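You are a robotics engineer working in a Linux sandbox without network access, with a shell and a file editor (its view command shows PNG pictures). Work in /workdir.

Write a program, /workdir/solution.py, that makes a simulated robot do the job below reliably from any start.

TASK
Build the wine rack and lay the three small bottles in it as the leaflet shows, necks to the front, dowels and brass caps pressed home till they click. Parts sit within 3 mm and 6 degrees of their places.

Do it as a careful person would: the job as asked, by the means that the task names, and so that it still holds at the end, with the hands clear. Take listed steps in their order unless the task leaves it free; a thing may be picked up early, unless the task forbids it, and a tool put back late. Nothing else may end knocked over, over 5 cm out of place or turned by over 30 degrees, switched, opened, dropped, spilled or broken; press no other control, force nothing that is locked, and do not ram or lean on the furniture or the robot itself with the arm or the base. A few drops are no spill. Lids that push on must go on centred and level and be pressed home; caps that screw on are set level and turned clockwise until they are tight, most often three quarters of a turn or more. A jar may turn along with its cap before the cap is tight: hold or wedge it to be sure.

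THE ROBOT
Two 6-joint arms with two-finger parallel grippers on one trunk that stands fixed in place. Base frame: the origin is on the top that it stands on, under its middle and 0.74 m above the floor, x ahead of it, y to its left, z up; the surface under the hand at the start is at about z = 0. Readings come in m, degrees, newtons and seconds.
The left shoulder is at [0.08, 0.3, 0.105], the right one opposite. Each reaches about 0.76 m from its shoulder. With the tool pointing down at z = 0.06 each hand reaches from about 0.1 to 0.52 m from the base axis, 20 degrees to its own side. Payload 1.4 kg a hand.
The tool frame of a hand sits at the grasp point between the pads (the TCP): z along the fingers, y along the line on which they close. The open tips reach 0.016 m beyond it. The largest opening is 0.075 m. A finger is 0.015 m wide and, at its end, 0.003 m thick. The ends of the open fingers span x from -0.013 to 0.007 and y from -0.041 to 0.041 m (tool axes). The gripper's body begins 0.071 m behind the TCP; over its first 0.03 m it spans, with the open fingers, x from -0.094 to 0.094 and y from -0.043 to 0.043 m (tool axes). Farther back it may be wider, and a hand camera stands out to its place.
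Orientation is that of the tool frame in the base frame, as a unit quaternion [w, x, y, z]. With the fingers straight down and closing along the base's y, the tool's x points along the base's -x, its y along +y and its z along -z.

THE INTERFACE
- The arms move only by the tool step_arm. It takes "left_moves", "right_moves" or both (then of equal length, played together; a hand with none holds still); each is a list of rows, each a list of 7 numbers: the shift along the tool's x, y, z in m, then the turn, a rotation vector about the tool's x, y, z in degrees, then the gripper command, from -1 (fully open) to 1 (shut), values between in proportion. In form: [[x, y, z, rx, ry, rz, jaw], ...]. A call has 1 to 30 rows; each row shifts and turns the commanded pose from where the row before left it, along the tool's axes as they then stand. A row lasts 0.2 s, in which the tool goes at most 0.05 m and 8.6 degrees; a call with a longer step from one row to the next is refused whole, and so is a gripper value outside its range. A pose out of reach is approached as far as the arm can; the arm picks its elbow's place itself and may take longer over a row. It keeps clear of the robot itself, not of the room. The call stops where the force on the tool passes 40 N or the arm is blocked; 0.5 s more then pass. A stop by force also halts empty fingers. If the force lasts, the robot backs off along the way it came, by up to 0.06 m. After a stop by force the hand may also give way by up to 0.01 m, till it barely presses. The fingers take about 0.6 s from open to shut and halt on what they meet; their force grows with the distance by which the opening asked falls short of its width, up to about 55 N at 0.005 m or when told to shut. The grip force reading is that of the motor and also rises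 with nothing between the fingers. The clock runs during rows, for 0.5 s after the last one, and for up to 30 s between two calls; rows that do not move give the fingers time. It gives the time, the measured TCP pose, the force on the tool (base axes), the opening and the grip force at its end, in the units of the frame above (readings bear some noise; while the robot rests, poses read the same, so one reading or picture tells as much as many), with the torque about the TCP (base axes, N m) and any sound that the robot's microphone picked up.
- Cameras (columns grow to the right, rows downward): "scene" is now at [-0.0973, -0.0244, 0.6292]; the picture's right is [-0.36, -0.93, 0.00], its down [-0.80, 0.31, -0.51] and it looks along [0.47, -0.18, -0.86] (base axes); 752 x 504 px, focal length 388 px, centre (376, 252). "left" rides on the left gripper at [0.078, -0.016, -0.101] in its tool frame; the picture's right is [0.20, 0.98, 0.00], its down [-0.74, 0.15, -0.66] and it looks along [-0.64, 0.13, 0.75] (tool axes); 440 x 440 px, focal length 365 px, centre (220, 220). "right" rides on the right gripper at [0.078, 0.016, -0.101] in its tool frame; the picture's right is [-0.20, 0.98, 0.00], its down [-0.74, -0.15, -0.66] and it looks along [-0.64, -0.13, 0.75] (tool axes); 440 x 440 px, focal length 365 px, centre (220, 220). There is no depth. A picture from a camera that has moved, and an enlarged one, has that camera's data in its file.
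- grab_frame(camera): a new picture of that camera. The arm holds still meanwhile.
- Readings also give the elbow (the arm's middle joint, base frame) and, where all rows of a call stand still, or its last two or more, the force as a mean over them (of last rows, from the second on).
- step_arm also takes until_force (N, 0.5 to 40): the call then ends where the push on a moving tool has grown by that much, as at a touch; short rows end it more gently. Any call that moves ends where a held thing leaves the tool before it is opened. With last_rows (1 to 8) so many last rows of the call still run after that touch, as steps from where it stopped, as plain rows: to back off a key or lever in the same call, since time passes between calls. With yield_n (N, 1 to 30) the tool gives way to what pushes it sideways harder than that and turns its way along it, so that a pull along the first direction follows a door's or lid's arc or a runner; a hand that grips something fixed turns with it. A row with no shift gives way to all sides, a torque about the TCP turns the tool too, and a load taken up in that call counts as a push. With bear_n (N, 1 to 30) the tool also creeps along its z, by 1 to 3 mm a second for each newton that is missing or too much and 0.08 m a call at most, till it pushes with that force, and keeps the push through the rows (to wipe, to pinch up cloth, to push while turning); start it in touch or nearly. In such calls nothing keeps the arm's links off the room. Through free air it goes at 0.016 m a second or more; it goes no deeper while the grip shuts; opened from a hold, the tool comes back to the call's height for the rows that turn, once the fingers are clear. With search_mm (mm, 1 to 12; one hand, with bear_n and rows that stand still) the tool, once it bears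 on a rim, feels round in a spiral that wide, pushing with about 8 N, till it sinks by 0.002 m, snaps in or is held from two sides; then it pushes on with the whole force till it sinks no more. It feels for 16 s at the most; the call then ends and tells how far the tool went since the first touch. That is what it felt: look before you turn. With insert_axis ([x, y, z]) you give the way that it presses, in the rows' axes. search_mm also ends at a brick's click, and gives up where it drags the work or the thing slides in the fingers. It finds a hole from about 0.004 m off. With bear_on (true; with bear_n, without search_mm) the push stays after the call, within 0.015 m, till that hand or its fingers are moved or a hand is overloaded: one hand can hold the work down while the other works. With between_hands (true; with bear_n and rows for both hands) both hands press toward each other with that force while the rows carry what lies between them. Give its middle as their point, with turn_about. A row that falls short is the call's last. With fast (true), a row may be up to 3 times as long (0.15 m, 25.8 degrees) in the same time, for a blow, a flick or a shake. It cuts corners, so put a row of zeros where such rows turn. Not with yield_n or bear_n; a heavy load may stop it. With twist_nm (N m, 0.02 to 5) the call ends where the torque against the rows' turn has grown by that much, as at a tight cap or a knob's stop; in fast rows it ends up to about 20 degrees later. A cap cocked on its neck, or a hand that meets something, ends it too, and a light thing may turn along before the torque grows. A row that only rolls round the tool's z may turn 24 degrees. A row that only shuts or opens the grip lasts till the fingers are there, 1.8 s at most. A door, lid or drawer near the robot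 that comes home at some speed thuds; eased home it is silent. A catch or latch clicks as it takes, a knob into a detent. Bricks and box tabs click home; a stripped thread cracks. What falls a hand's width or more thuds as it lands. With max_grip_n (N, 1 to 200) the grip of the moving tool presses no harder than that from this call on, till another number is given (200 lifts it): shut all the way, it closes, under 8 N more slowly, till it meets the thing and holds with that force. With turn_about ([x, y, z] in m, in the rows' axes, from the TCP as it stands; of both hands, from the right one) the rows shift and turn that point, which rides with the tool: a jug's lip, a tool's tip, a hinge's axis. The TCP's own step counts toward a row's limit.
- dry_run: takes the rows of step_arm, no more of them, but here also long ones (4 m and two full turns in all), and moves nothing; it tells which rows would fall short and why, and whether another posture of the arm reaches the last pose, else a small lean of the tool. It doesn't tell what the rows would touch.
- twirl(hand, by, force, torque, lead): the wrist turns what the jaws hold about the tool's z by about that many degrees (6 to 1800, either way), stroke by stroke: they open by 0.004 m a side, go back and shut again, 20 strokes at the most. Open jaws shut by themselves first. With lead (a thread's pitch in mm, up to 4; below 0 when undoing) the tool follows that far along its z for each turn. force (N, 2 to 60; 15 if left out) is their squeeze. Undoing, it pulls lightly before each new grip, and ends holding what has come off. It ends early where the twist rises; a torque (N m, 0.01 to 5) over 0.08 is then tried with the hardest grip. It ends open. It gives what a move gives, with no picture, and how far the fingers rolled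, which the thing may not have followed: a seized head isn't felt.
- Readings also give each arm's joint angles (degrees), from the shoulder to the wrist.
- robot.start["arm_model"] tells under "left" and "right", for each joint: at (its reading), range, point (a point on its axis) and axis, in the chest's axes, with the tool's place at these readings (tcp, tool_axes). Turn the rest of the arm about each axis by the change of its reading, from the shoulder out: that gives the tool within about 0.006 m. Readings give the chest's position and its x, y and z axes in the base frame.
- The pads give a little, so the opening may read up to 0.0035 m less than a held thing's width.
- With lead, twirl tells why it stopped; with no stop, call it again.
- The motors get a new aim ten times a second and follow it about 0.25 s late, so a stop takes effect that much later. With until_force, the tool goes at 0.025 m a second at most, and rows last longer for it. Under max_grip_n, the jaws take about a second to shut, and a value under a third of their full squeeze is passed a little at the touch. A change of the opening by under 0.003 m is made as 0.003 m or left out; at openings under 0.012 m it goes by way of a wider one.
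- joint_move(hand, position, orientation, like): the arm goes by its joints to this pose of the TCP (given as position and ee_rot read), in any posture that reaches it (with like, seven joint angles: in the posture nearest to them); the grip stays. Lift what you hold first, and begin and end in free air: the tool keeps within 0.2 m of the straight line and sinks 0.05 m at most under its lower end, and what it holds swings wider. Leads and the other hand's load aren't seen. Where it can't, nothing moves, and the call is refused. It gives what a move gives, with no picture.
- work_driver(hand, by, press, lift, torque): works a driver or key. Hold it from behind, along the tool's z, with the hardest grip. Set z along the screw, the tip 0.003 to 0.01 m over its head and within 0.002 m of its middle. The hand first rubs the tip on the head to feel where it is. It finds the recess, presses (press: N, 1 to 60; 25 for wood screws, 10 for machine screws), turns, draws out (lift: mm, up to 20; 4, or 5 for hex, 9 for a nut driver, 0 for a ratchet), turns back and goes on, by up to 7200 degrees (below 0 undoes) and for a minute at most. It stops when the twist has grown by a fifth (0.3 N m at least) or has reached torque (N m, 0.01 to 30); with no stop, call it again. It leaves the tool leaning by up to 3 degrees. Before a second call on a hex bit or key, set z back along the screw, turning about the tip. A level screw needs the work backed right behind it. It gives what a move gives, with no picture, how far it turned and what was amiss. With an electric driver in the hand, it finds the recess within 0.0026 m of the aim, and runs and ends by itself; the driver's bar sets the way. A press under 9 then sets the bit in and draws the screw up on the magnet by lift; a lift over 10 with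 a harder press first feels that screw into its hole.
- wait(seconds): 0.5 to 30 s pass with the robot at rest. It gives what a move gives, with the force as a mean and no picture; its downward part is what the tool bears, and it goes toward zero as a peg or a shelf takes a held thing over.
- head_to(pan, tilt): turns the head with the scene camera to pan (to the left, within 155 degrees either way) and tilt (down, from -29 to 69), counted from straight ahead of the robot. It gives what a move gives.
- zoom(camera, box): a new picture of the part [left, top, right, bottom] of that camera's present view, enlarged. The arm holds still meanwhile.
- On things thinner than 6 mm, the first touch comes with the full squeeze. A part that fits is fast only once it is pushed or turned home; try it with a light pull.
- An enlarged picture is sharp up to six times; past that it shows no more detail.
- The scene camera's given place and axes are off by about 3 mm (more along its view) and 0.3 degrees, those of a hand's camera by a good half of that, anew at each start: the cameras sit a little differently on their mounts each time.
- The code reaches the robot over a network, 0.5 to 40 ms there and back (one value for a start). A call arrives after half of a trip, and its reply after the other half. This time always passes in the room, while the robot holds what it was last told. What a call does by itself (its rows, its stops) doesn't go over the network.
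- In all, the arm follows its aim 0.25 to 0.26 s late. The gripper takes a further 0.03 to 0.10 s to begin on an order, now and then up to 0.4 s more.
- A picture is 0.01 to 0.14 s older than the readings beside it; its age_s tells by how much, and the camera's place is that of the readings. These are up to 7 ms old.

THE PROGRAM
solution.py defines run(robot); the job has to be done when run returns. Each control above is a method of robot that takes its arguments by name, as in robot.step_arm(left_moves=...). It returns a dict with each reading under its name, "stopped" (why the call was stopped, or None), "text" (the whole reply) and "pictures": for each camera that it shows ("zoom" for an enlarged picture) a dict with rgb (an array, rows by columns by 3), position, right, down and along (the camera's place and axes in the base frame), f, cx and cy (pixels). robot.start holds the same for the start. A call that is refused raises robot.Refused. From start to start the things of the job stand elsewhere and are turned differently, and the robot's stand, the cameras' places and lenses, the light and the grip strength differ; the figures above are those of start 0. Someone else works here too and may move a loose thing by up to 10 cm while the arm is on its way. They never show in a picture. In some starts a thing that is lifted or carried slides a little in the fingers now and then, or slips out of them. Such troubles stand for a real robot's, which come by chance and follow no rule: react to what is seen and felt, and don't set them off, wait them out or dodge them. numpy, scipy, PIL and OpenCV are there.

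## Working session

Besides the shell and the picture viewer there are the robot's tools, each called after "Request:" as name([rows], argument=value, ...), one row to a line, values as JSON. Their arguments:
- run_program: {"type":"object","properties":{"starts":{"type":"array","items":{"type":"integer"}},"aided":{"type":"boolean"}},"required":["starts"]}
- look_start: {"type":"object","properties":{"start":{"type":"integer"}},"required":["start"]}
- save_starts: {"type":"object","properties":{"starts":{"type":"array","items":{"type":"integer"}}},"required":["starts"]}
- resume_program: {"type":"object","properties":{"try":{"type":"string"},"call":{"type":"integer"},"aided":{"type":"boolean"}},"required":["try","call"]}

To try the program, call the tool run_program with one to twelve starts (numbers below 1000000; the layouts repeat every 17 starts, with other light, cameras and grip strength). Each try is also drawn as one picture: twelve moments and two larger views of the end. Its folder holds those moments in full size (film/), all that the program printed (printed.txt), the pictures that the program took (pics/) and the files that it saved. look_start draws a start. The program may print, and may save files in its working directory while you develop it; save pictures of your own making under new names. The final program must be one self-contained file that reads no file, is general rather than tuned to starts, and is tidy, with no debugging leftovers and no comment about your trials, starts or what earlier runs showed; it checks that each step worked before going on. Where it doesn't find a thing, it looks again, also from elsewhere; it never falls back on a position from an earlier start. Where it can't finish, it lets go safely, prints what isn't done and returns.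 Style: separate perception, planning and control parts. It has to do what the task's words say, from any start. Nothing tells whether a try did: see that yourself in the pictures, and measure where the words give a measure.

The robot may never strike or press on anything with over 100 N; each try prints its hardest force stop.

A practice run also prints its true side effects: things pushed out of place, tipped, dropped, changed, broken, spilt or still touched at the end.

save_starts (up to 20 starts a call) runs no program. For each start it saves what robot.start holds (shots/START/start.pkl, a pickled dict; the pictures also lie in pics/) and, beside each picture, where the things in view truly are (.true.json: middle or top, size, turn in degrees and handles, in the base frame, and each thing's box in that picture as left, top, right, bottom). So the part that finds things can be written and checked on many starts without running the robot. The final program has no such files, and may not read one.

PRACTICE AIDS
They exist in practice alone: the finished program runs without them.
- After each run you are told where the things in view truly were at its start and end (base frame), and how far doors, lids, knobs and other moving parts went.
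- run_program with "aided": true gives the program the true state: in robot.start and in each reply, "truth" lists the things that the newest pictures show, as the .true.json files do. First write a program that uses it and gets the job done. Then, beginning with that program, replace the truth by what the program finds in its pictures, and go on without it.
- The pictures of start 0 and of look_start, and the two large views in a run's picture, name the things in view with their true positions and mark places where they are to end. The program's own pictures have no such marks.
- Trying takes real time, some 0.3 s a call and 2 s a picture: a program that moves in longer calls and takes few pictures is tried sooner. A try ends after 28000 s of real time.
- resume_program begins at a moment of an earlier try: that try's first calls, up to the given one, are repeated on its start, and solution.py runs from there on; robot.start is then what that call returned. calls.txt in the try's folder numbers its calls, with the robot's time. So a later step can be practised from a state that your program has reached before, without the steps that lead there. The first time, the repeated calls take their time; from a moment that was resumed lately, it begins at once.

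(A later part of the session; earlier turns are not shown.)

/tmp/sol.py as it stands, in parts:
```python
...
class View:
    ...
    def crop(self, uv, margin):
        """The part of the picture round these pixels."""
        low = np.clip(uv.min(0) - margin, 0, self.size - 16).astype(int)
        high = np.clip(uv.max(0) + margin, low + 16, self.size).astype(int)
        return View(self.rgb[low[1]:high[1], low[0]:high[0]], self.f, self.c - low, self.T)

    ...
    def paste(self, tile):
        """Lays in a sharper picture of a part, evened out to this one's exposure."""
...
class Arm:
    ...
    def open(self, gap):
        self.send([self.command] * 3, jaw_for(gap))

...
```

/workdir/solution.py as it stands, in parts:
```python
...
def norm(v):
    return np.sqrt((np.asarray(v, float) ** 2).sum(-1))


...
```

Request:
run_program(starts=[648,649,650,651,652,653,654,655,656,657,658,659])

```text
start 648: the program ran to its end; ended at 969 s after 701 calls; force stops 0; side effects: none; picture: runs/042_start648/film.png
truly, at the start (base frame, m): limestone plinth middle [0.31, -0.161, 0.008], turned 158.0 degrees; rack post middle [0.263, 0.218, 0.051], turned -90.0 degrees; rack post middle [0.263, 0.156, 0.051], turned -90.0 degrees; rack post middle [0.263, 0.094, 0.051], turned -90.0 degrees; rack post middle [0.265, -0.047, 0.025], turned -10.0 degrees; two bottle back rail middle [0.313, 0.125, 0.019], turned -90.0 degrees; two bottle neck rail middle [0.361, 0.125, 0.025], turned -90.0 degrees; one bottle back rail middle [0.409, 0.125, 0.019], turned -90.0 degrees; one bottle neck rail middle [0.457, 0.125, 0.025], turned -90.0 degrees; small merlot bottle middle [0.375, -0.425, 0.043], turned -90.0 degrees; small chardonnay bottle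 middle [0.375, -0.345, 0.043], turned -90.0 degrees; beech dowel middle [0.212, 0.218, 0.035], turned -90.0 degrees; brass post cap middle [0.223, -0.332, 0.02], turned -90.0 degrees; beech dowel middle [0.212, 0.156, 0.035], turned -90.0 degrees; beech dowel middle [0.212, 0.094, 0.035], turned -90.0 degrees; beech dowel middle [0.193, -0.035, 0.006], turned 67.0 degrees
truly, at the end (base frame, m): limestone plinth middle [0.294, -0.148, 0.008], turned -91.0 degrees; rack post middle [0.232, -0.242, 0.078], turned 179.0 degrees; rack post middle [0.352, -0.244, 0.078], turned -150.0 degrees; rack post middle [0.354, -0.054, 0.078], turned -105.0 degrees; rack post middle [0.235, -0.052, 0.078], turned -175.0 degrees; two bottle back rail middle [0.353, -0.149, 0.026], turned -91.0 degrees; two bottle neck rail middle [0.233, -0.147, 0.032], turned -91.0 degrees; one bottle back rail middle [0.353, -0.149, 0.096], turned -91.0 degrees; one bottle neck rail middle [0.234, -0.146, 0.102], turned -91.0 degrees; small merlot bottle middle [0.295, -0.148, 0.12], turned -91.0 degrees; small rose bottle middle [0.293, -0.111, 0.05], turned -91.0 degrees; small chardonnay bottle middle [0.292, -0.185, 0.05], turned -91.0 degrees; brass post cap middle [0.354, -0.054, 0.117], turned 0.0 degrees; brass post cap middle [0.235, -0.052, 0.117], turned 16.0 degrees; brass post cap middle [0.352, -0.244, 0.117], turned -137.0 degrees; brass post cap middle [0.232, -0.242, 0.117], turned -44.0 degrees
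The rack is built and the three bottles lie in it.

start 649: the program ran to its end; ended at 937 s after 698 calls; force stops 0; side effects: none; picture: runs/042_start649/film.png
truly, at the start (base frame, m): limestone plinth middle [0.311, -0.185, 0.008], turned -177.0 degrees; rack post middle [0.263, 0.218, 0.051], turned -90.0 degrees; rack post middle [0.262, 0.175, 0.051], turned -124.0 degrees; rack post middle [0.263, 0.094, 0.051], turned -90.0 degrees; rack post middle [0.399, -0.053, 0.042], turned -104.0 degrees; two bottle back rail middle [0.318, 0.218, 0.019], turned 93.0 degrees; two bottle neck rail middle [0.361, 0.125, 0.025], turned -90.0 degrees; one bottle back rail middle [0.409, 0.125, 0.019], turned -90.0 degrees; one bottle neck rail middle [0.463, 0.139, 0.025], turned -96.0 degrees; small merlot bottle middle [0.368, -0.432, 0.043], turned -93.0 degrees; small chardonnay bottle middle [0.373, -0.352, 0.043], turned -93.0 degrees; beech dowel middle [0.212, 0.218, 0.035], turned -90.0 degrees; brass post cap middle [0.222, -0.33, 0.02], turned -93.0 degrees; beech dowel middle [0.212, 0.156, 0.035], turned -90.0 degrees; beech dowel middle [0.212, 0.094, 0.035], turned -90.0 degrees; beech dowel middle [0.212, 0.032, 0.035], turned -90.0 degrees
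truly, at the end (base frame, m): limestone plinth middle [0.292, -0.152, 0.008], turned -92.0 degrees; rack post middle [0.228, -0.244, 0.078], turned 179.0 degrees; rack post middle [0.35, -0.25, 0.078], turned 176.0 degrees; rack post middle [0.355, -0.059, 0.078], turned -105.0 degrees; rack post middle [0.236, -0.054, 0.078], turned -60.0 degrees; two bottle back rail middle [0.352, -0.155, 0.026], turned 88.0 degrees; two bottle neck rail middle [0.233, -0.149, 0.032], turned -92.0 degrees; one bottle back rail middle [0.352, -0.154, 0.096], turned -92.0 degrees; one bottle neck rail middle [0.232, -0.149, 0.102], turned -92.0 degrees; small merlot bottle middle [0.293, -0.152, 0.12], turned -93.0 degrees; small rose bottle middle [0.293, -0.115, 0.05], turned -92.0 degrees; small chardonnay bottle middle [0.291, -0.189, 0.05], turned -92.0 degrees; brass post cap middle [0.355, -0.059, 0.117], turned -18.0 degrees; brass post cap middle [0.236, -0.054, 0.117], turned 12.0 degrees; brass post cap middle [0.35, -0.25, 0.117], turned -33.0 degrees; brass post cap middle [0.228, -0.244, 0.117], turned -79.0 degrees
The rack is built and the three bottles lie in it.

start 650: the program ran to its end; ended at 799 s after 581 calls; force stops 0; side effects: none; picture: runs/042_start650/film.png
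truly, at the start (base frame, m): limestone plinth middle [0.296, -0.207, 0.008], turned -86.0 degrees; rack post middle [0.257, 0.147, 0.051], turned -87.0 degrees; rack post middle [0.255, 0.089, 0.051], turned 19.0 degrees; rack post middle [0.176, 0.173, 0.042], turned 20.0 degrees; rack post middle [0.241, -0.09, 0.026], turned 70.0 degrees; two bottle back rail middle [0.313, 0.075, 0.019], turned -90.0 degrees; two bottle neck rail middle [0.361, 0.075, 0.025], turned -90.0 degrees; one bottle back rail middle [0.409, 0.075, 0.019], turned -90.0 degrees; one bottle neck rail middle [0.457, 0.075, 0.025], turned -90.0 degrees; small merlot bottle middle [0.375, -0.471, 0.043], turned -89.0 degrees; small rose bottle middle [0.376, -0.551, 0.043], turned -89.0 degrees; small chardonnay bottle middle [0.373, -0.391, 0.043], turned -89.0 degrees; beech dowel middle [0.212, 0.168, 0.035], turned -90.0 degrees; beech dowel middle [0.212, 0.106, 0.035], turned -90.0 degrees; beech dowel middle [0.212, 0.044, 0.035], turned -90.0 degrees; brass post cap middle [0.223, -0.505, 0.02], turned -89.0 degrees
truly, at the end (base frame, m): limestone plinth middle [0.297, -0.207, 0.008], turned -86.0 degrees; rack post middle [0.229, -0.117, 0.078], turned -119.0 degrees; rack post middle [0.364, -0.297, 0.078], turned -72.0 degrees; rack post middle [0.243, -0.306, 0.078], turned -85.0 degrees; rack post middle [0.349, -0.108, 0.078], turned -80.0 degrees; two bottle back rail middle [0.356, -0.203, 0.026], turned -86.0 degrees; two bottle neck rail middle [0.236, -0.212, 0.032], turned -86.0 degrees; one bottle back rail middle [0.356, -0.202, 0.096], turned -85.0 degrees; one bottle neck rail middle [0.236, -0.211, 0.102], turned -86.0 degrees; small merlot bottle middle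 [0.296, -0.207, 0.12], turned -86.0 degrees; small rose bottle middle [0.295, -0.17, 0.05], turned -86.0 degrees; small chardonnay bottle middle [0.3, -0.244, 0.05], turned -86.0 degrees; brass post cap middle [0.349, -0.108, 0.117], turned 164.0 degrees; brass post cap middle [0.364, -0.297, 0.117], turned -44.0 degrees; brass post cap middle [0.229, -0.117, 0.117], turned 16.0 degrees; brass post cap middle [0.243, -0.306, 0.117], turned -74.0 degrees
The rack is built and the three bottles lie in it.

start 651: the program ran to its end; ended at 1022 s after 701 calls; force stops 0; side effects: none; picture: runs/042_start651/film.png
truly, at the start (base frame, m): limestone plinth middle [0.246, -0.099, 0.008], turned -89.0 degrees; rack post middle [0.125, 0.199, 0.042], turned 65.0 degrees; rack post middle [0.187, 0.275, 0.051], turned 9.0 degrees; rack post middle [0.213, 0.144, 0.051], turned -90.0 degrees; rack post middle [0.39, -0.002, 0.042], turned -124.0 degrees; two bottle back rail middle [0.263, 0.175, 0.019], turned -90.0 degrees; two bottle neck rail middle [0.311, 0.175, 0.025], turned -90.0 degrees; one bottle back rail middle [0.359, 0.175, 0.019], turned -90.0 degrees; one bottle neck rail middle [0.446, 0.259, 0.022], turned 77.0 degrees; small merlot bottle middle [0.32, -0.375, 0.043], turned -91.0 degrees; small rose bottle middle [0.319, -0.455, 0.043], turned -91.0 degrees; small chardonnay bottle middle [0.321, -0.295, 0.043], turned -91.0 degrees; beech dowel middle [0.13, 0.234, 0.006], turned 179.0 degrees; brass post cap middle [0.169, -0.28, 0.02], turned -91.0 degrees; beech dowel middle [0.162, 0.206, 0.035], turned -90.0 degrees; beech dowel middle [0.162, 0.144, 0.035], turned -90.0 degrees
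truly, at the end (base frame, m): limestone plinth middle [0.246, -0.099, 0.008], turned -89.0 degrees; rack post middle [0.306, -0.192, 0.078], turned 5.0 degrees; rack post middle [0.186, -0.195, 0.078], turned -81.0 degrees; rack post middle [0.182, -0.004, 0.078], turned -120.0 degrees; rack post middle [0.303, -0.003, 0.078], turned -125.0 degrees; two bottle back rail middle [0.305, -0.097, 0.026], turned -89.0 degrees; two bottle neck rail middle [0.185, -0.1, 0.032], turned -89.0 degrees; one bottle back rail middle [0.305, -0.097, 0.096], turned -89.0 degrees; one bottle neck rail middle [0.184, -0.099, 0.102], turned -89.0 degrees; small merlot bottle middle [0.247, -0.098, 0.12], turned -89.0 degrees; small rose bottle middle [0.246, -0.062, 0.05], turned -89.0 degrees; small chardonnay bottle middle [0.246, -0.136, 0.05], turned -89.0 degrees; brass post cap middle [0.303, -0.003, 0.117], turned -16.0 degrees; brass post cap middle [0.182, -0.004, 0.117], turned 104.0 degrees; brass post cap middle [0.306, -0.192, 0.117], turned 30.0 degrees; brass post cap middle [0.186, -0.195, 0.117], turned 74.0 degrees
The rack is built and the three bottles lie in it.

start 652: the program ran to its end; ended at 926 s after 676 calls; force stops 0; side effects: none; picture: runs/042_start652/film.png
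truly, at the start (base frame, m): limestone plinth middle [0.199, -0.111, 0.008], turned 10.0 degrees; rack post middle [0.263, 0.218, 0.051], turned -90.0 degrees; rack post middle [0.257, 0.163, 0.051], turned -67.0 degrees; rack post middle [0.263, 0.094, 0.051], turned -90.0 degrees; rack post middle [0.263, 0.032, 0.051], turned -90.0 degrees; two bottle back rail middle [0.313, 0.125, 0.019], turned -90.0 degrees; two bottle neck rail middle [0.361, 0.125, 0.025], turned -90.0 degrees; one bottle back rail middle [0.409, 0.125, 0.019], turned -90.0 degrees; one bottle neck rail middle [0.457, 0.125, 0.025], turned -90.0 degrees; small merlot bottle middle [0.375, -0.425, 0.043], turned -90.0 degrees; small rose bottle middle [0.375, -0.505, 0.043], turned -90.0 degrees; small chardonnay bottle middle [0.375, -0.345, 0.043], turned -90.0 degrees; beech dowel middle [0.212, 0.218, 0.035], turned -90.0 degrees; brass post cap middle [0.223, -0.332, 0.02], turned -90.0 degrees; beech dowel middle [0.212, 0.156, 0.035], turned -90.0 degrees; beech dowel middle [0.212, 0.094, 0.035], turned -90.0 degrees
truly, at the end (base frame, m): limestone plinth middle [0.295, -0.149, 0.008], turned 90.0 degrees; rack post middle [0.234, -0.244, 0.078], turned 180.0 degrees; rack post middle [0.234, -0.054, 0.078], turned -96.0 degrees; rack post middle [0.355, -0.245, 0.078], turned -150.0 degrees; rack post middle [0.353, -0.054, 0.078], turned -105.0 degrees; two bottle back rail middle [0.355, -0.149, 0.026], turned -90.0 degrees; two bottle neck rail middle [0.235, -0.15, 0.032], turned -90.0 degrees; one bottle back rail middle [0.354, -0.149, 0.096], turned -89.0 degrees; one bottle neck rail middle [0.234, -0.149, 0.102], turned -90.0 degrees; small merlot bottle middle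 [0.296, -0.149, 0.12], turned -90.0 degrees; small rose bottle middle [0.294, -0.112, 0.05], turned -90.0 degrees; small chardonnay bottle middle [0.296, -0.186, 0.05], turned -90.0 degrees; brass post cap middle [0.353, -0.054, 0.117], turned 0.0 degrees; brass post cap middle [0.234, -0.054, 0.117], turned 30.0 degrees; brass post cap middle [0.355, -0.245, 0.117], turned 41.0 degrees; brass post cap middle [0.234, -0.244, 0.117], turned 45.0 degrees
The rack is built and the three bottles lie in it.

start 653: the program ran to its end; ended at 956 s after 660 calls; force stops 0; side effects: none; picture: runs/042_start653/film.png
truly, at the start (base frame, m): limestone plinth middle [0.307, -0.161, 0.008], turned -91.0 degrees; rack post middle [0.263, 0.218, 0.051], turned -90.0 degrees; rack post middle [0.263, 0.156, 0.051], turned -90.0 degrees; rack post middle [0.175, 0.163, 0.042], turned 69.0 degrees; rack post middle [0.257, -0.04, 0.027], turned -179.0 degrees; two bottle back rail middle [0.313, 0.125, 0.019], turned -90.0 degrees; two bottle neck rail middle [0.361, 0.125, 0.025], turned -90.0 degrees; one bottle back rail middle [0.409, 0.125, 0.019], turned -90.0 degrees; one bottle neck rail middle [0.465, 0.188, 0.025], turned 87.0 degrees; small merlot bottle middle [0.375, -0.425, 0.043], turned -90.0 degrees; small chardonnay bottle middle [0.375, -0.345, 0.043], turned -90.0 degrees; beech dowel middle [0.212, 0.218, 0.035], turned -90.0 degrees; brass post cap middle [0.223, -0.332, 0.02], turned -90.0 degrees; beech dowel middle [0.212, 0.156, 0.035], turned -90.0 degrees; beech dowel middle [0.158, 0.099, 0.006], turned 2.0 degrees; beech dowel middle [0.212, 0.032, 0.035], turned -90.0 degrees
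truly, at the end (base frame, m): limestone plinth middle [0.307, -0.16, 0.008], turned -91.0 degrees; rack post middle [0.245, -0.254, 0.078], turned -165.0 degrees; rack post middle [0.365, -0.257, 0.078], turned -180.0 degrees; rack post middle [0.249, -0.064, 0.078], turned 39.0 degrees; rack post middle [0.37, -0.067, 0.078], turned 32.0 degrees; two bottle back rail middle [0.367, -0.162, 0.026], turned -92.0 degrees; two bottle neck rail middle [0.247, -0.159, 0.032], turned -91.0 degrees; one bottle back rail middle [0.367, -0.162, 0.096], turned -92.0 degrees; one bottle neck rail middle [0.247, -0.16, 0.102], turned 89.0 degrees; small merlot bottle middle [0.306, -0.161, 0.12], turned -91.0 degrees; small rose bottle middle [0.307, -0.124, 0.05], turned -91.0 degrees; small chardonnay bottle middle [0.306, -0.198, 0.05], turned -91.0 degrees; brass post cap middle [0.37, -0.067, 0.117], turned -15.0 degrees; brass post cap middle [0.365, -0.257, 0.117], turned -29.0 degrees; brass post cap middle [0.249, -0.064, 0.117], turned 2.0 degrees; brass post cap middle [0.245, -0.254, 0.117], turned -164.0 degrees
The rack is built and the three bottles lie in it.

start 654: the program ran to its end; ended at 983 s after 713 calls; force stops 0; side effects: none; picture: runs/042_start654/film.png
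truly, at the start (base frame, m): limestone plinth middle [0.228, -0.125, 0.008], turned -174.0 degrees; rack post middle [0.264, 0.217, 0.051], turned -92.0 degrees; rack post middle [0.262, 0.155, 0.051], turned -92.0 degrees; rack post middle [0.248, 0.084, 0.051], turned -89.0 degrees; rack post middle [0.25, 0.004, 0.051], turned 80.0 degrees; two bottle back rail middle [0.31, 0.122, 0.019], turned -92.0 degrees; two bottle neck rail middle [0.358, 0.12, 0.025], turned -92.0 degrees; one bottle back rail middle [0.406, 0.118, 0.019], turned -92.0 degrees; one bottle neck rail middle [0.454, 0.116, 0.025], turned -92.0 degrees; small merlot bottle middle [0.367, -0.413, 0.043], turned -86.0 degrees; small chardonnay bottle middle [0.362, -0.334, 0.043], turned -86.0 degrees; beech dowel middle [0.213, 0.219, 0.035], turned -92.0 degrees; brass post cap middle [0.21, -0.33, 0.02], turned -86.0 degrees; beech dowel middle [0.211, 0.157, 0.035], turned -92.0 degrees; beech dowel middle [0.208, 0.095, 0.035], turned -92.0 degrees; beech dowel middle [0.235, 0.04, 0.015], turned -46.0 degrees
truly, at the end (base frame, m): limestone plinth middle [0.29, -0.148, 0.008], turned -90.0 degrees; rack post middle [0.23, -0.243, 0.078], turned 178.0 degrees; rack post middle [0.351, -0.242, 0.078], turned -152.0 degrees; rack post middle [0.349, -0.052, 0.078], turned -104.0 degrees; rack post middle [0.231, -0.053, 0.078], turned 110.0 degrees; two bottle back rail middle [0.35, -0.148, 0.026], turned -90.0 degrees; two bottle neck rail middle [0.231, -0.149, 0.032], turned -90.0 degrees; one bottle back rail middle [0.35, -0.148, 0.096], turned -89.0 degrees; one bottle neck rail middle [0.23, -0.148, 0.102], turned -90.0 degrees; small merlot bottle middle [0.289, -0.148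, 0.12], turned -90.0 degrees; small rose bottle middle [0.291, -0.111, 0.05], turned -90.0 degrees; small chardonnay bottle middle [0.292, -0.185, 0.05], turned -90.0 degrees; brass post cap middle [0.349, -0.052, 0.117], turned 4.0 degrees; brass post cap middle [0.231, -0.053, 0.117], turned 33.0 degrees; brass post cap middle [0.351, -0.242, 0.117], turned 49.0 degrees; brass post cap middle [0.23, -0.243, 0.117], turned -57.0 degrees
The rack is built and the three bottles lie in it.

start 655: the program ran to its end; ended at 817 s after 615 calls; force stops 0; side effects: none; picture: runs/042_start655/film.png
truly, at the start (base frame, m): limestone plinth middle [0.261, -0.209, 0.008], turned 13.0 degrees; rack post middle [0.258, 0.169, 0.051], turned -88.0 degrees; rack post middle [0.26, 0.107, 0.051], turned -88.0 degrees; rack post middle [0.253, 0.052, 0.051], turned 87.0 degrees; rack post middle [0.248, -0.004, 0.051], turned 106.0 degrees; two bottle back rail middle [0.311, 0.078, 0.019], turned -88.0 degrees; two bottle neck rail middle [0.359, 0.079, 0.025], turned -88.0 degrees; one bottle back rail middle [0.407, 0.08, 0.019], turned -88.0 degrees; one bottle neck rail middle [0.467, 0.142, 0.025], turned -98.0 degrees; small merlot bottle middle [0.369, -0.476, 0.043], turned -90.0 degrees; small rose bottle middle [0.369, -0.556, 0.043], turned -90.0 degrees; small chardonnay bottle middle [0.37, -0.396, 0.043], turned -90.0 degrees; beech dowel middle [0.207, 0.168, 0.035], turned -88.0 degrees; beech dowel middle [0.209, 0.106, 0.035], turned -88.0 degrees; beech dowel middle [0.211, 0.044, 0.035], turned -88.0 degrees; brass post cap middle [0.218, -0.507, 0.02], turned -90.0 degrees
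truly, at the end (base frame, m): limestone plinth middle [0.292, -0.199, 0.008], turned 90.0 degrees; rack post middle [0.231, -0.294, 0.078], turned -179.0 degrees; rack post middle [0.231, -0.103, 0.078], turned -104.0 degrees; rack post middle [0.353, -0.294, 0.078], turned 27.0 degrees; rack post middle [0.352, -0.104, 0.078], turned 75.0 degrees; two bottle back rail middle [0.352, -0.199, 0.026], turned -90.0 degrees; two bottle neck rail middle [0.231, -0.199, 0.032], turned -90.0 degrees; one bottle back rail middle [0.352, -0.199, 0.096], turned -90.0 degrees; one bottle neck rail middle [0.231, -0.199, 0.102], turned -90.0 degrees; small merlot bottle middle [0.292, -0.199, 0.12], turned -90.0 degrees; small rose bottle middle [0.292, -0.162, 0.05], turned -90.0 degrees; small chardonnay bottle middle [0.293, -0.236, 0.05], turned -90.0 degrees; brass post cap middle [0.352, -0.104, 0.117], turned 28.0 degrees; brass post cap middle [0.353, -0.294, 0.117], turned -45.0 degrees; brass post cap middle [0.231, -0.103, 0.117], turned 0.0 degrees; brass post cap middle [0.231, -0.294, 0.117], turned -31.0 degrees
The rack is built and the three bottles lie in it.

start 656: the program ran to its end; ended at 1027 s after 744 calls; force stops 0; side effects: none; picture: runs/042_start656/film.png
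truly, at the start (base frame, m): limestone plinth middle [0.253, -0.139, 0.008], turned 97.0 degrees; rack post middle [0.263, 0.218, 0.051], turned -90.0 degrees; rack post middle [0.165, 0.103, 0.042], turned 75.0 degrees; rack post middle [0.263, 0.094, 0.051], turned -90.0 degrees; rack post middle [0.406, -0.05, 0.042], turned 145.0 degrees; two bottle back rail middle [0.313, 0.125, 0.019], turned -90.0 degrees; two bottle neck rail middle [0.361, 0.125, 0.025], turned -90.0 degrees; one bottle back rail middle [0.409, 0.125, 0.019], turned -90.0 degrees; one bottle neck rail middle [0.457, 0.125, 0.025], turned -90.0 degrees; small merlot bottle middle [0.362, -0.422, 0.043], turned -88.0 degrees; small chardonnay bottle middle [0.36, -0.342, 0.043], turned -88.0 degrees; beech dowel middle [0.212, 0.218, 0.035], turned -90.0 degrees; brass post cap middle [0.207, -0.333, 0.02], turned -88.0 degrees; beech dowel middle [0.212, 0.156, 0.035], turned -90.0 degrees; beech dowel middle [0.212, 0.094, 0.035], turned -90.0 degrees; beech dowel middle [0.192, 0.021, 0.015], turned -178.0 degrees
truly, at the end (base frame, m): limestone plinth middle [0.287, -0.145, 0.008], turned 85.0 degrees; rack post middle [0.219, -0.234, 0.078], turned -166.0 degrees; rack post middle [0.338, -0.246, 0.078], turned 46.0 degrees; rack post middle [0.236, -0.045, 0.078], turned -90.0 degrees; rack post middle [0.355, -0.057, 0.078], turned 144.0 degrees; two bottle back rail middle [0.346, -0.151, 0.026], turned -95.0 degrees; two bottle neck rail middle [0.227, -0.14, 0.032], turned -95.0 degrees; one bottle back rail middle [0.347, -0.151, 0.096], turned -95.0 degrees; one bottle neck rail middle [0.227, -0.14, 0.102], turned -95.0 degrees; small merlot bottle middle [0.286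, -0.145, 0.12], turned -96.0 degrees; small rose bottle middle [0.29, -0.109, 0.05], turned -96.0 degrees; small chardonnay bottle middle [0.283, -0.182, 0.05], turned -96.0 degrees; brass post cap middle [0.355, -0.057, 0.117], turned 2.0 degrees; brass post cap middle [0.236, -0.045, 0.117], turned 175.0 degrees; brass post cap middle [0.338, -0.246, 0.117], turned -29.0 degrees; brass post cap middle [0.219, -0.234, 0.117], turned 89.0 degrees
Trouble: the dowel is not where it was.
The rack is built and the three bottles lie in it.

start 657: the program ran to its end; ended at 930 s after 678 calls; force stops 0; side effects: none; picture: runs/042_start657/film.png
truly, at the start (base frame, m): limestone plinth middle [0.292, -0.16, 0.008], turned -168.0 degrees; rack post middle [0.176, 0.172, 0.042], turned 124.0 degrees; rack post middle [0.254, 0.136, 0.051], turned 95.0 degrees; rack post middle [0.269, 0.084, 0.051], turned 115.0 degrees; rack post middle [0.241, -0.057, 0.017], turned 0.0 degrees; two bottle back rail middle [0.313, 0.125, 0.019], turned -90.0 degrees; two bottle neck rail middle [0.361, 0.125, 0.025], turned -90.0 degrees; one bottle back rail middle [0.41, 0.07, 0.019], turned -90.0 degrees; one bottle neck rail middle [0.457, 0.125, 0.025], turned -90.0 degrees; small merlot bottle middle [0.375, -0.425, 0.043], turned -90.0 degrees; small chardonnay bottle middle [0.375, -0.345, 0.043], turned -90.0 degrees; beech dowel middle [0.212, 0.218, 0.035], turned -90.0 degrees; brass post cap middle [0.223, -0.332, 0.02], turned -90.0 degrees; beech dowel middle [0.212, 0.156, 0.035], turned -90.0 degrees; beech dowel middle [0.212, 0.094, 0.035], turned -90.0 degrees; beech dowel middle [0.212, 0.032, 0.035], turned -90.0 degrees
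truly, at the end (base frame, m): limestone plinth middle [0.296, -0.151, 0.008], turned -90.0 degrees; rack post middle [0.235, -0.246, 0.078], turned 48.0 degrees; rack post middle [0.356, -0.247, 0.078], turned 35.0 degrees; rack post middle [0.236, -0.056, 0.078], turned 114.0 degrees; rack post middle [0.357, -0.056, 0.078], turned -164.0 degrees; two bottle back rail middle [0.356, -0.151, 0.026], turned -90.0 degrees; two bottle neck rail middle [0.236, -0.151, 0.032], turned -90.0 degrees; one bottle back rail middle [0.356, -0.151, 0.096], turned -90.0 degrees; one bottle neck rail middle [0.235, -0.15, 0.102], turned -90.0 degrees; small merlot bottle middle [0.296, -0.151, 0.12], turned -90.0 degrees; small rose bottle middle [0.297, -0.114, 0.05], turned -90.0 degrees; small chardonnay bottle middle [0.295, -0.188, 0.05], turned -90.0 degrees; brass post cap middle [0.357, -0.056, 0.117], turned -15.0 degrees; brass post cap middle [0.236, -0.056, 0.117], turned -38.0 degrees; brass post cap middle [0.356, -0.247, 0.117], turned -45.0 degrees; brass post cap middle [0.235, -0.246, 0.117], turned 149.0 degrees
The rack is built and the three bottles lie in it.

start 658: the program ran to its end; ended at 1027 s after 720 calls; force stops 0; side effects: none; picture: runs/042_start658/film.png
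truly, at the start (base frame, m): limestone plinth middle [0.279, -0.15, 0.008], turned -27.0 degrees; rack post middle [0.213, 0.218, 0.051], turned -90.0 degrees; rack post middle [0.195, 0.139, 0.051], turned -104.0 degrees; rack post middle [0.213, 0.094, 0.051], turned -90.0 degrees; rack post middle [0.213, 0.032, 0.051], turned -90.0 degrees; two bottle back rail middle [0.263, 0.125, 0.019], turned -90.0 degrees; two bottle neck rail middle [0.311, 0.125, 0.025], turned -90.0 degrees; one bottle back rail middle [0.359, 0.125, 0.019], turned -90.0 degrees; one bottle neck rail middle [0.409, 0.188, 0.025], turned 92.0 degrees; small merlot bottle middle [0.307, -0.421, 0.043], turned -88.0 degrees; small rose bottle middle [0.31, -0.501, 0.043], turned -88.0 degrees; small chardonnay bottle middle [0.305, -0.341, 0.043], turned -88.0 degrees; beech dowel middle [0.162, 0.218, 0.035], turned -90.0 degrees; beech dowel middle [0.09, 0.148, 0.006], turned 168.0 degrees; beech dowel middle [0.162, 0.094, 0.035], turned -90.0 degrees; brass post cap middle [0.137, -0.446, 0.02], turned 133.0 degrees
truly, at the end (base frame, m): limestone plinth middle [0.236, -0.149, 0.008], turned 89.0 degrees; rack post middle [0.174, -0.242, 0.078], turned 180.0 degrees; rack post middle [0.295, -0.245, 0.078], turned -179.0 degrees; rack post middle [0.179, -0.052, 0.078], turned -121.0 degrees; rack post middle [0.297, -0.055, 0.078], turned -106.0 degrees; two bottle back rail middle [0.296, -0.149, 0.026], turned -91.0 degrees; two bottle neck rail middle [0.176, -0.148, 0.032], turned -91.0 degrees; one bottle back rail middle [0.296, -0.15, 0.096], turned -91.0 degrees; one bottle neck rail middle [0.177, -0.148, 0.102], turned 89.0 degrees; small merlot bottle middle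 [0.237, -0.149, 0.12], turned -91.0 degrees; small rose bottle middle [0.237, -0.112, 0.05], turned -91.0 degrees; small chardonnay bottle middle [0.237, -0.186, 0.05], turned -91.0 degrees; brass post cap middle [0.297, -0.055, 0.117], turned 17.0 degrees; brass post cap middle [0.179, -0.052, 0.117], turned -83.0 degrees; brass post cap middle [0.295, -0.245, 0.117], turned -107.0 degrees; brass post cap middle [0.174, -0.242, 0.117], turned 50.0 degrees
Trouble: the arm fell short.
The rack is built and the three bottles lie in it.

start 659: the program ran to its end; ended at 918 s after 644 calls; force stops 0; side effects: none; picture: runs/042_start659/film.png
truly, at the start (base frame, m): limestone plinth middle [0.295, -0.149, 0.008], turned 163.0 degrees; rack post middle [0.263, 0.218, 0.051], turned -90.0 degrees; rack post middle [0.263, 0.156, 0.051], turned -90.0 degrees; rack post middle [0.25, 0.098, 0.051], turned 153.0 degrees; rack post middle [0.255, 0.002, 0.051], turned 43.0 degrees; two bottle back rail middle [0.313, 0.125, 0.019], turned -90.0 degrees; two bottle neck rail middle [0.361, 0.125, 0.025], turned -90.0 degrees; one bottle back rail middle [0.409, 0.125, 0.019], turned -90.0 degrees; one bottle neck rail middle [0.457, 0.125, 0.025], turned -90.0 degrees; small merlot bottle middle [0.375, -0.425, 0.043], turned -90.0 degrees; small rose bottle middle [0.375, -0.505, 0.043], turned -90.0 degrees; small chardonnay bottle middle [0.375, -0.345, 0.043], turned -90.0 degrees; beech dowel middle [0.232, 0.232, 0.015], turned 5.0 degrees; brass post cap middle [0.204, -0.336, 0.02], turned -71.0 degrees; beech dowel middle [0.212, 0.156, 0.035], turned -90.0 degrees; beech dowel middle [0.212, 0.094, 0.035], turned -90.0 degrees
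truly, at the end (base frame, m): limestone plinth middle [0.294, -0.149, 0.008], turned -91.0 degrees; rack post middle [0.232, -0.243, 0.078], turned 179.0 degrees; rack post middle [0.353, -0.245, 0.078], turned -169.0 degrees; rack post middle [0.235, -0.053, 0.078], turned 154.0 degrees; rack post middle [0.354, -0.055, 0.078], turned 28.0 degrees; two bottle back rail middle [0.354, -0.15, 0.026], turned -91.0 degrees; two bottle neck rail middle [0.234, -0.148, 0.032], turned -91.0 degrees; one bottle back rail middle [0.354, -0.151, 0.096], turned -90.0 degrees; one bottle neck rail middle [0.234, -0.148, 0.102], turned -91.0 degrees; small merlot bottle middle [0.294, -0.149, 0.12], turned -91.0 degrees; small rose bottle middle [0.295, -0.112, 0.05], turned -91.0 degrees; small chardonnay bottle middle [0.293, -0.186, 0.05], turned -91.0 degrees; brass post cap middle [0.354, -0.055, 0.117], turned 35.0 degrees; brass post cap middle [0.235, -0.053, 0.117], turned 30.0 degrees; brass post cap middle [0.353, -0.245, 0.117], turned -30.0 degrees; brass post cap middle [0.232, -0.243, 0.117], turned -30.0 degrees
The rack is built and the three bottles lie in it.
```

View /workdir/runs/042_start652/film.png

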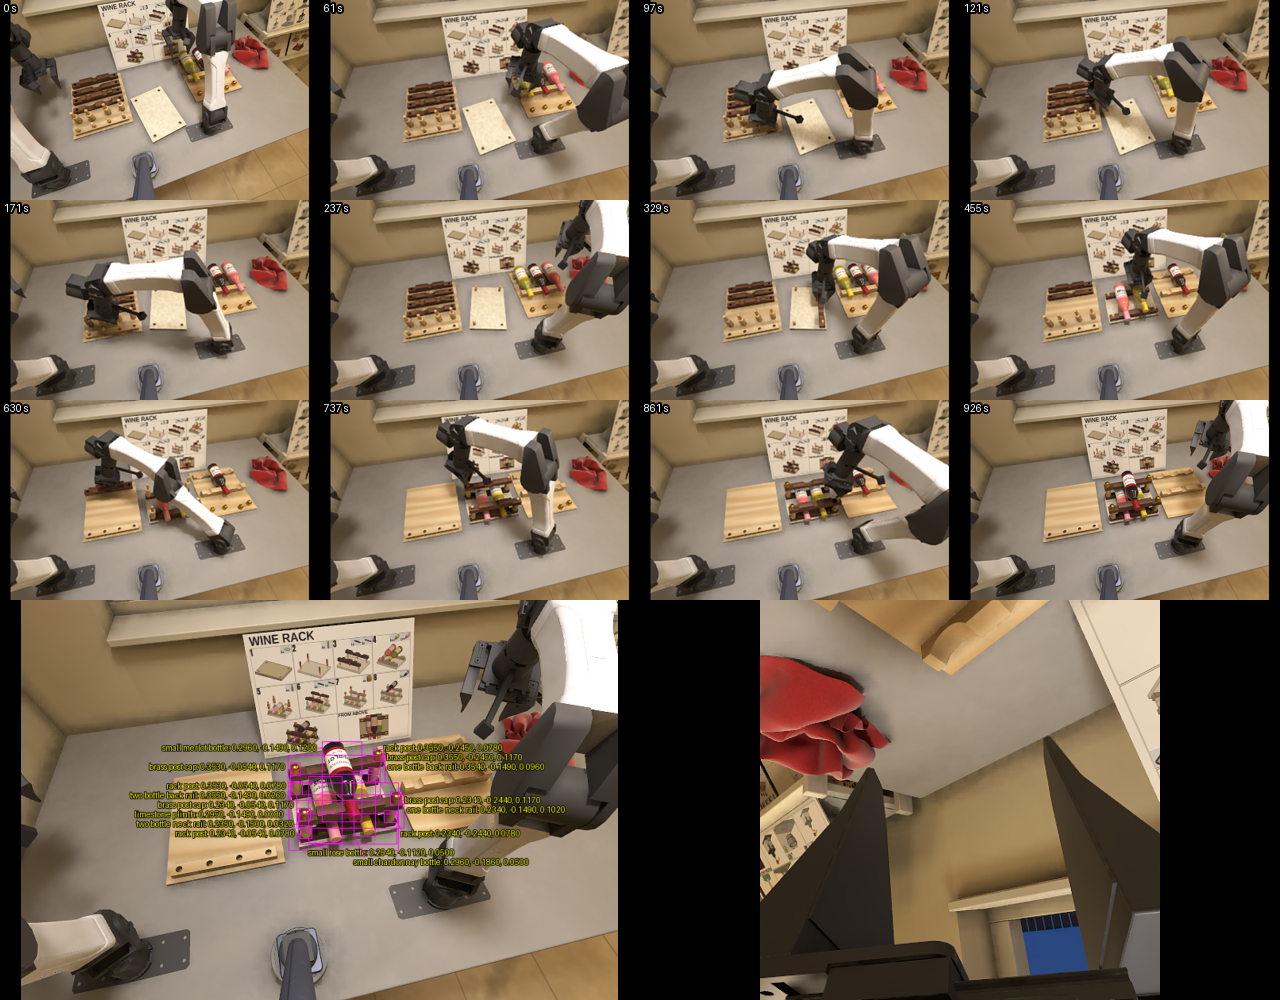

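```bash
cd /workdir; ls runs/042_start652 runs/042_start652/film
```

```text
runs/042_start652:
calls.txt
film
film.png
pics
printed.txt
solution.py

runs/042_start652/film:
00_0s.png
01_61s.png
02_97s.png
03_121s.png
04_171s.png
05_237s.png
06_329s.png
07_455s.png
08_630s.png
09_737s.png
10_861s.png
11_926s.png
```

```bash
cd /workdir
cat > dev/m42.py <<'EOF'
import numpy as np
# start: plinth(x,y,a), posts x4, rails (2back, 2neck, 1back, 1neck), merlot, rose, chard, caps x4   (mm, deg)
D = {
648: ((294,-148,-91), [(232,-242),(352,-244),(354,-54),(235,-52)], [(353,-149,-91),(233,-147,-91),(353,-149,-91),(234,-146,-91)], [(295,-148,-91),(293,-111,-91),(292,-185,-91)]),
649: ((292,-152,-92), [(228,-244),(350,-250),(355,-59),(236,-54)], [(352,-155,88),(233,-149,-92),(352,-154,-92),(232,-149,-92)], [(293,-152,-93),(293,-115,-92),(291,-189,-92)]),
650: ((297,-207,-86), [(229,-117),(364,-297),(243,-306),(349,-108)], [(356,-203,-86),(236,-212,-86),(356,-202,-85),(236,-211,-86)], [(296,-207,-86),(295,-170,-86),(300,-244,-86)]),
651: ((246,-99,-89), [(306,-192),(186,-195),(182,-4),(303,-3)], [(305,-97,-89),(185,-100,-89),(305,-97,-89),(184,-99,-89)], [(247,-98,-89),(246,-62,-89),(246,-136,-89)]),
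652: ((295,-149,90), [(234,-244),(234,-54),(355,-245),(353,-54)], [(355,-149,-90),(235,-150,-90),(354,-149,-89),(234,-149,-90)], [(296,-149,-90),(294,-112,-90),(296,-186,-90)]),
653: ((307,-160,-91), [(245,-254),(365,-257),(249,-64),(370,-67)], [(367,-162,-92),(247,-159,-91),(367,-162,-92),(247,-160,89)], [(306,-161,-91),(307,-124,-91),(306,-198,-91)]),
654: ((290,-148,-90), [(230,-243),(351,-242),(349,-52),(231,-53)], [(350,-148,-90),(231,-149,-90),(350,-148,-89),(230,-148,-90)], [(289,-148,-90),(291,-111,-90),(292,-185,-90)]),
655: ((292,-199,90), [(231,-294),(231,-103),(353,-294),(352,-104)], [(352,-199,-90),(231,-199,-90),(352,-199,-90),(231,-199,-90)], [(292,-199,-90),(292,-162,-90),(293,-236,-90)]),
656: ((287,-145,85), [(219,-234),(338,-246),(236,-45),(355,-57)], [(346,-151,-95),(227,-140,-95),(347,-151,-95),(227,-140,-95)], [(286,-145,-96),(290,-109,-96),(283,-182,-96)]),
657: ((296,-151,-90), [(235,-246),(356,-247),(236,-56),(357,-56)], [(356,-151,-90),(236,-151,-90),(356,-151,-90),(235,-150,-90)], [(296,-151,-90),(297,-114,-90),(295,-188,-90)]),
658: ((236,-149,89), [(174,-242),(295,-245),(179,-52),(297,-55)], [(296,-149,-91),(176,-148,-91),(296,-150,-91),(177,-148,89)], [(237,-149,-91),(237,-112,-91),(237,-186,-91)]),
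659: ((294,-149,-91), [(232,-243),(353,-245),(235,-53),(354,-55)], [(354,-150,-91),(234,-148,-91),(354,-151,-90),(234,-148,-91)], [(294,-149,-91),(295,-112,-91),(293,-186,-91)]),
}
for s,(p,posts,rails,bs) in D.items():
    a=(p[2]+180)%180-180 if p[2]>0 else p[2]
    r=np.radians(a); u=np.array([np.cos(r),np.sin(r)]); v=np.array([-u[1],u[0]]); c=np.array(p[:2])
    loc=lambda q: np.array([(np.array(q[:2])-c)@u,(np.array(q[:2])-c)@v])
    ep=[np.linalg.norm(abs(loc(q))-(95,60)) for q in posts]
    er=[np.linalg.norm(loc(q)-(0,y)) for q,y in zip(rails,(60,-60,60,-60))]
    eb=[np.linalg.norm(loc(q)-(x,0)) for q,x in zip(bs,(0,-37,37))]
    ang=[abs((q[2]-a+90)%180-90) for q in rails+bs]
    print(s,'posts/caps %.1f rails %.1f bottles %.1f angle %d'%(max(ep),max(er),max(eb),max(ang)), np.round(eb,1))
EOF
python dev/m42.py
for s in 648 649 650 651 652 653 654 655 656 657 658 659; do echo -n "$s: "; grep -ciE "snap|click" runs/042_start$s/calls.txt | tr '\n' ' '; grep -ciE "thud" runs/042_start$s/calls.txt; done; head -5 runs/042_start656/calls.txt; cmp solution.py runs/042_start652/solution.py && echo same
```

```text
648 posts/caps 1.6 rails 1.0 bottles 1.6 angle 0 [1.  1.6 1.4]
649 posts/caps 1.7 rails 1.3 bottles 1.0 angle 1 [1.  0.3 0.3]
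650 posts/caps 1.6 rails 1.4 bottles 1.0 angle 1 [1.  0.6 0.4]
651 posts/caps 2.6 rails 2.3 bottles 1.4 angle 0 [1.4 0.6 0.6]
652 posts/caps 2.0 rails 1.0 bottles 1.0 angle 1 [1. 1. 1.]
653 posts/caps 1.6 rails 1.0 bottles 1.4 angle 1 [1.4 1.2 1.1]
654 posts/caps 1.4 rails 1.4 bottles 2.0 angle 1 [1. 1. 2.]
655 posts/caps 1.4 rails 1.0 bottles 1.0 angle 0 [0. 0. 1.]
656 posts/caps 1.4 rails 1.1 bottles 1.0 angle 1 [1.  0.9 0.8]
657 posts/caps 1.0 rails 1.4 bottles 1.0 angle 0 [0. 1. 1.]
658 posts/caps 1.6 rails 1.0 bottles 1.6 angle 0 [1.  0.4 1.6]
659 posts/caps 1.6 rails 1.0 bottles 0.4 angle 1 [0.  0.4 0.4]
648: 0 0
649: 0 0
650: 0 0
651: 0 0
652: 0 0
653: 0 0
654: 0 0
655: 0 0
656: 0 0
657: 0 0
658: 0 0
659: 0 0
1 1.6 s head_to
2 2.5 s joint_move
3 4.8 s step_arm
4 5.6 s joint_move
5 8.2 s step_arm
same
```

```bash
cd /workdir; python - <<'EOF'
from PIL import Image, ImageDraw
import glob
ims=[]
for s in range(648,660):
    f=sorted(glob.glob(f'runs/042_start{s}/film/11_*.png'))[0]
    im=Image.open(f).convert('RGB'); print(s, im.size)
    w,h=im.size
    c=im.crop((int(w*.33),int(h*.22),int(w*.83),int(h*.78))).resize((420,315),Image.LANCZOS)
    ImageDraw.Draw(c).text((4,4),str(s),fill=(255,255,0))
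    ims.append(c)
M=Image.new('RGB',(420*4,315*3))
for i,c in enumerate(ims): M.paste(c,(420*(i%4),315*(i//4)))
M.save('pics/end042.png')
EOF
```

```text
648 (640, 400)
649 (640, 400)
650 (640, 400)
651 (640, 400)
652 (640, 400)
653 (640, 400)
654 (640, 400)
655 (640, 400)
656 (640, 400)
657 (640, 400)
658 (640, 400)
659 (640, 400)
```

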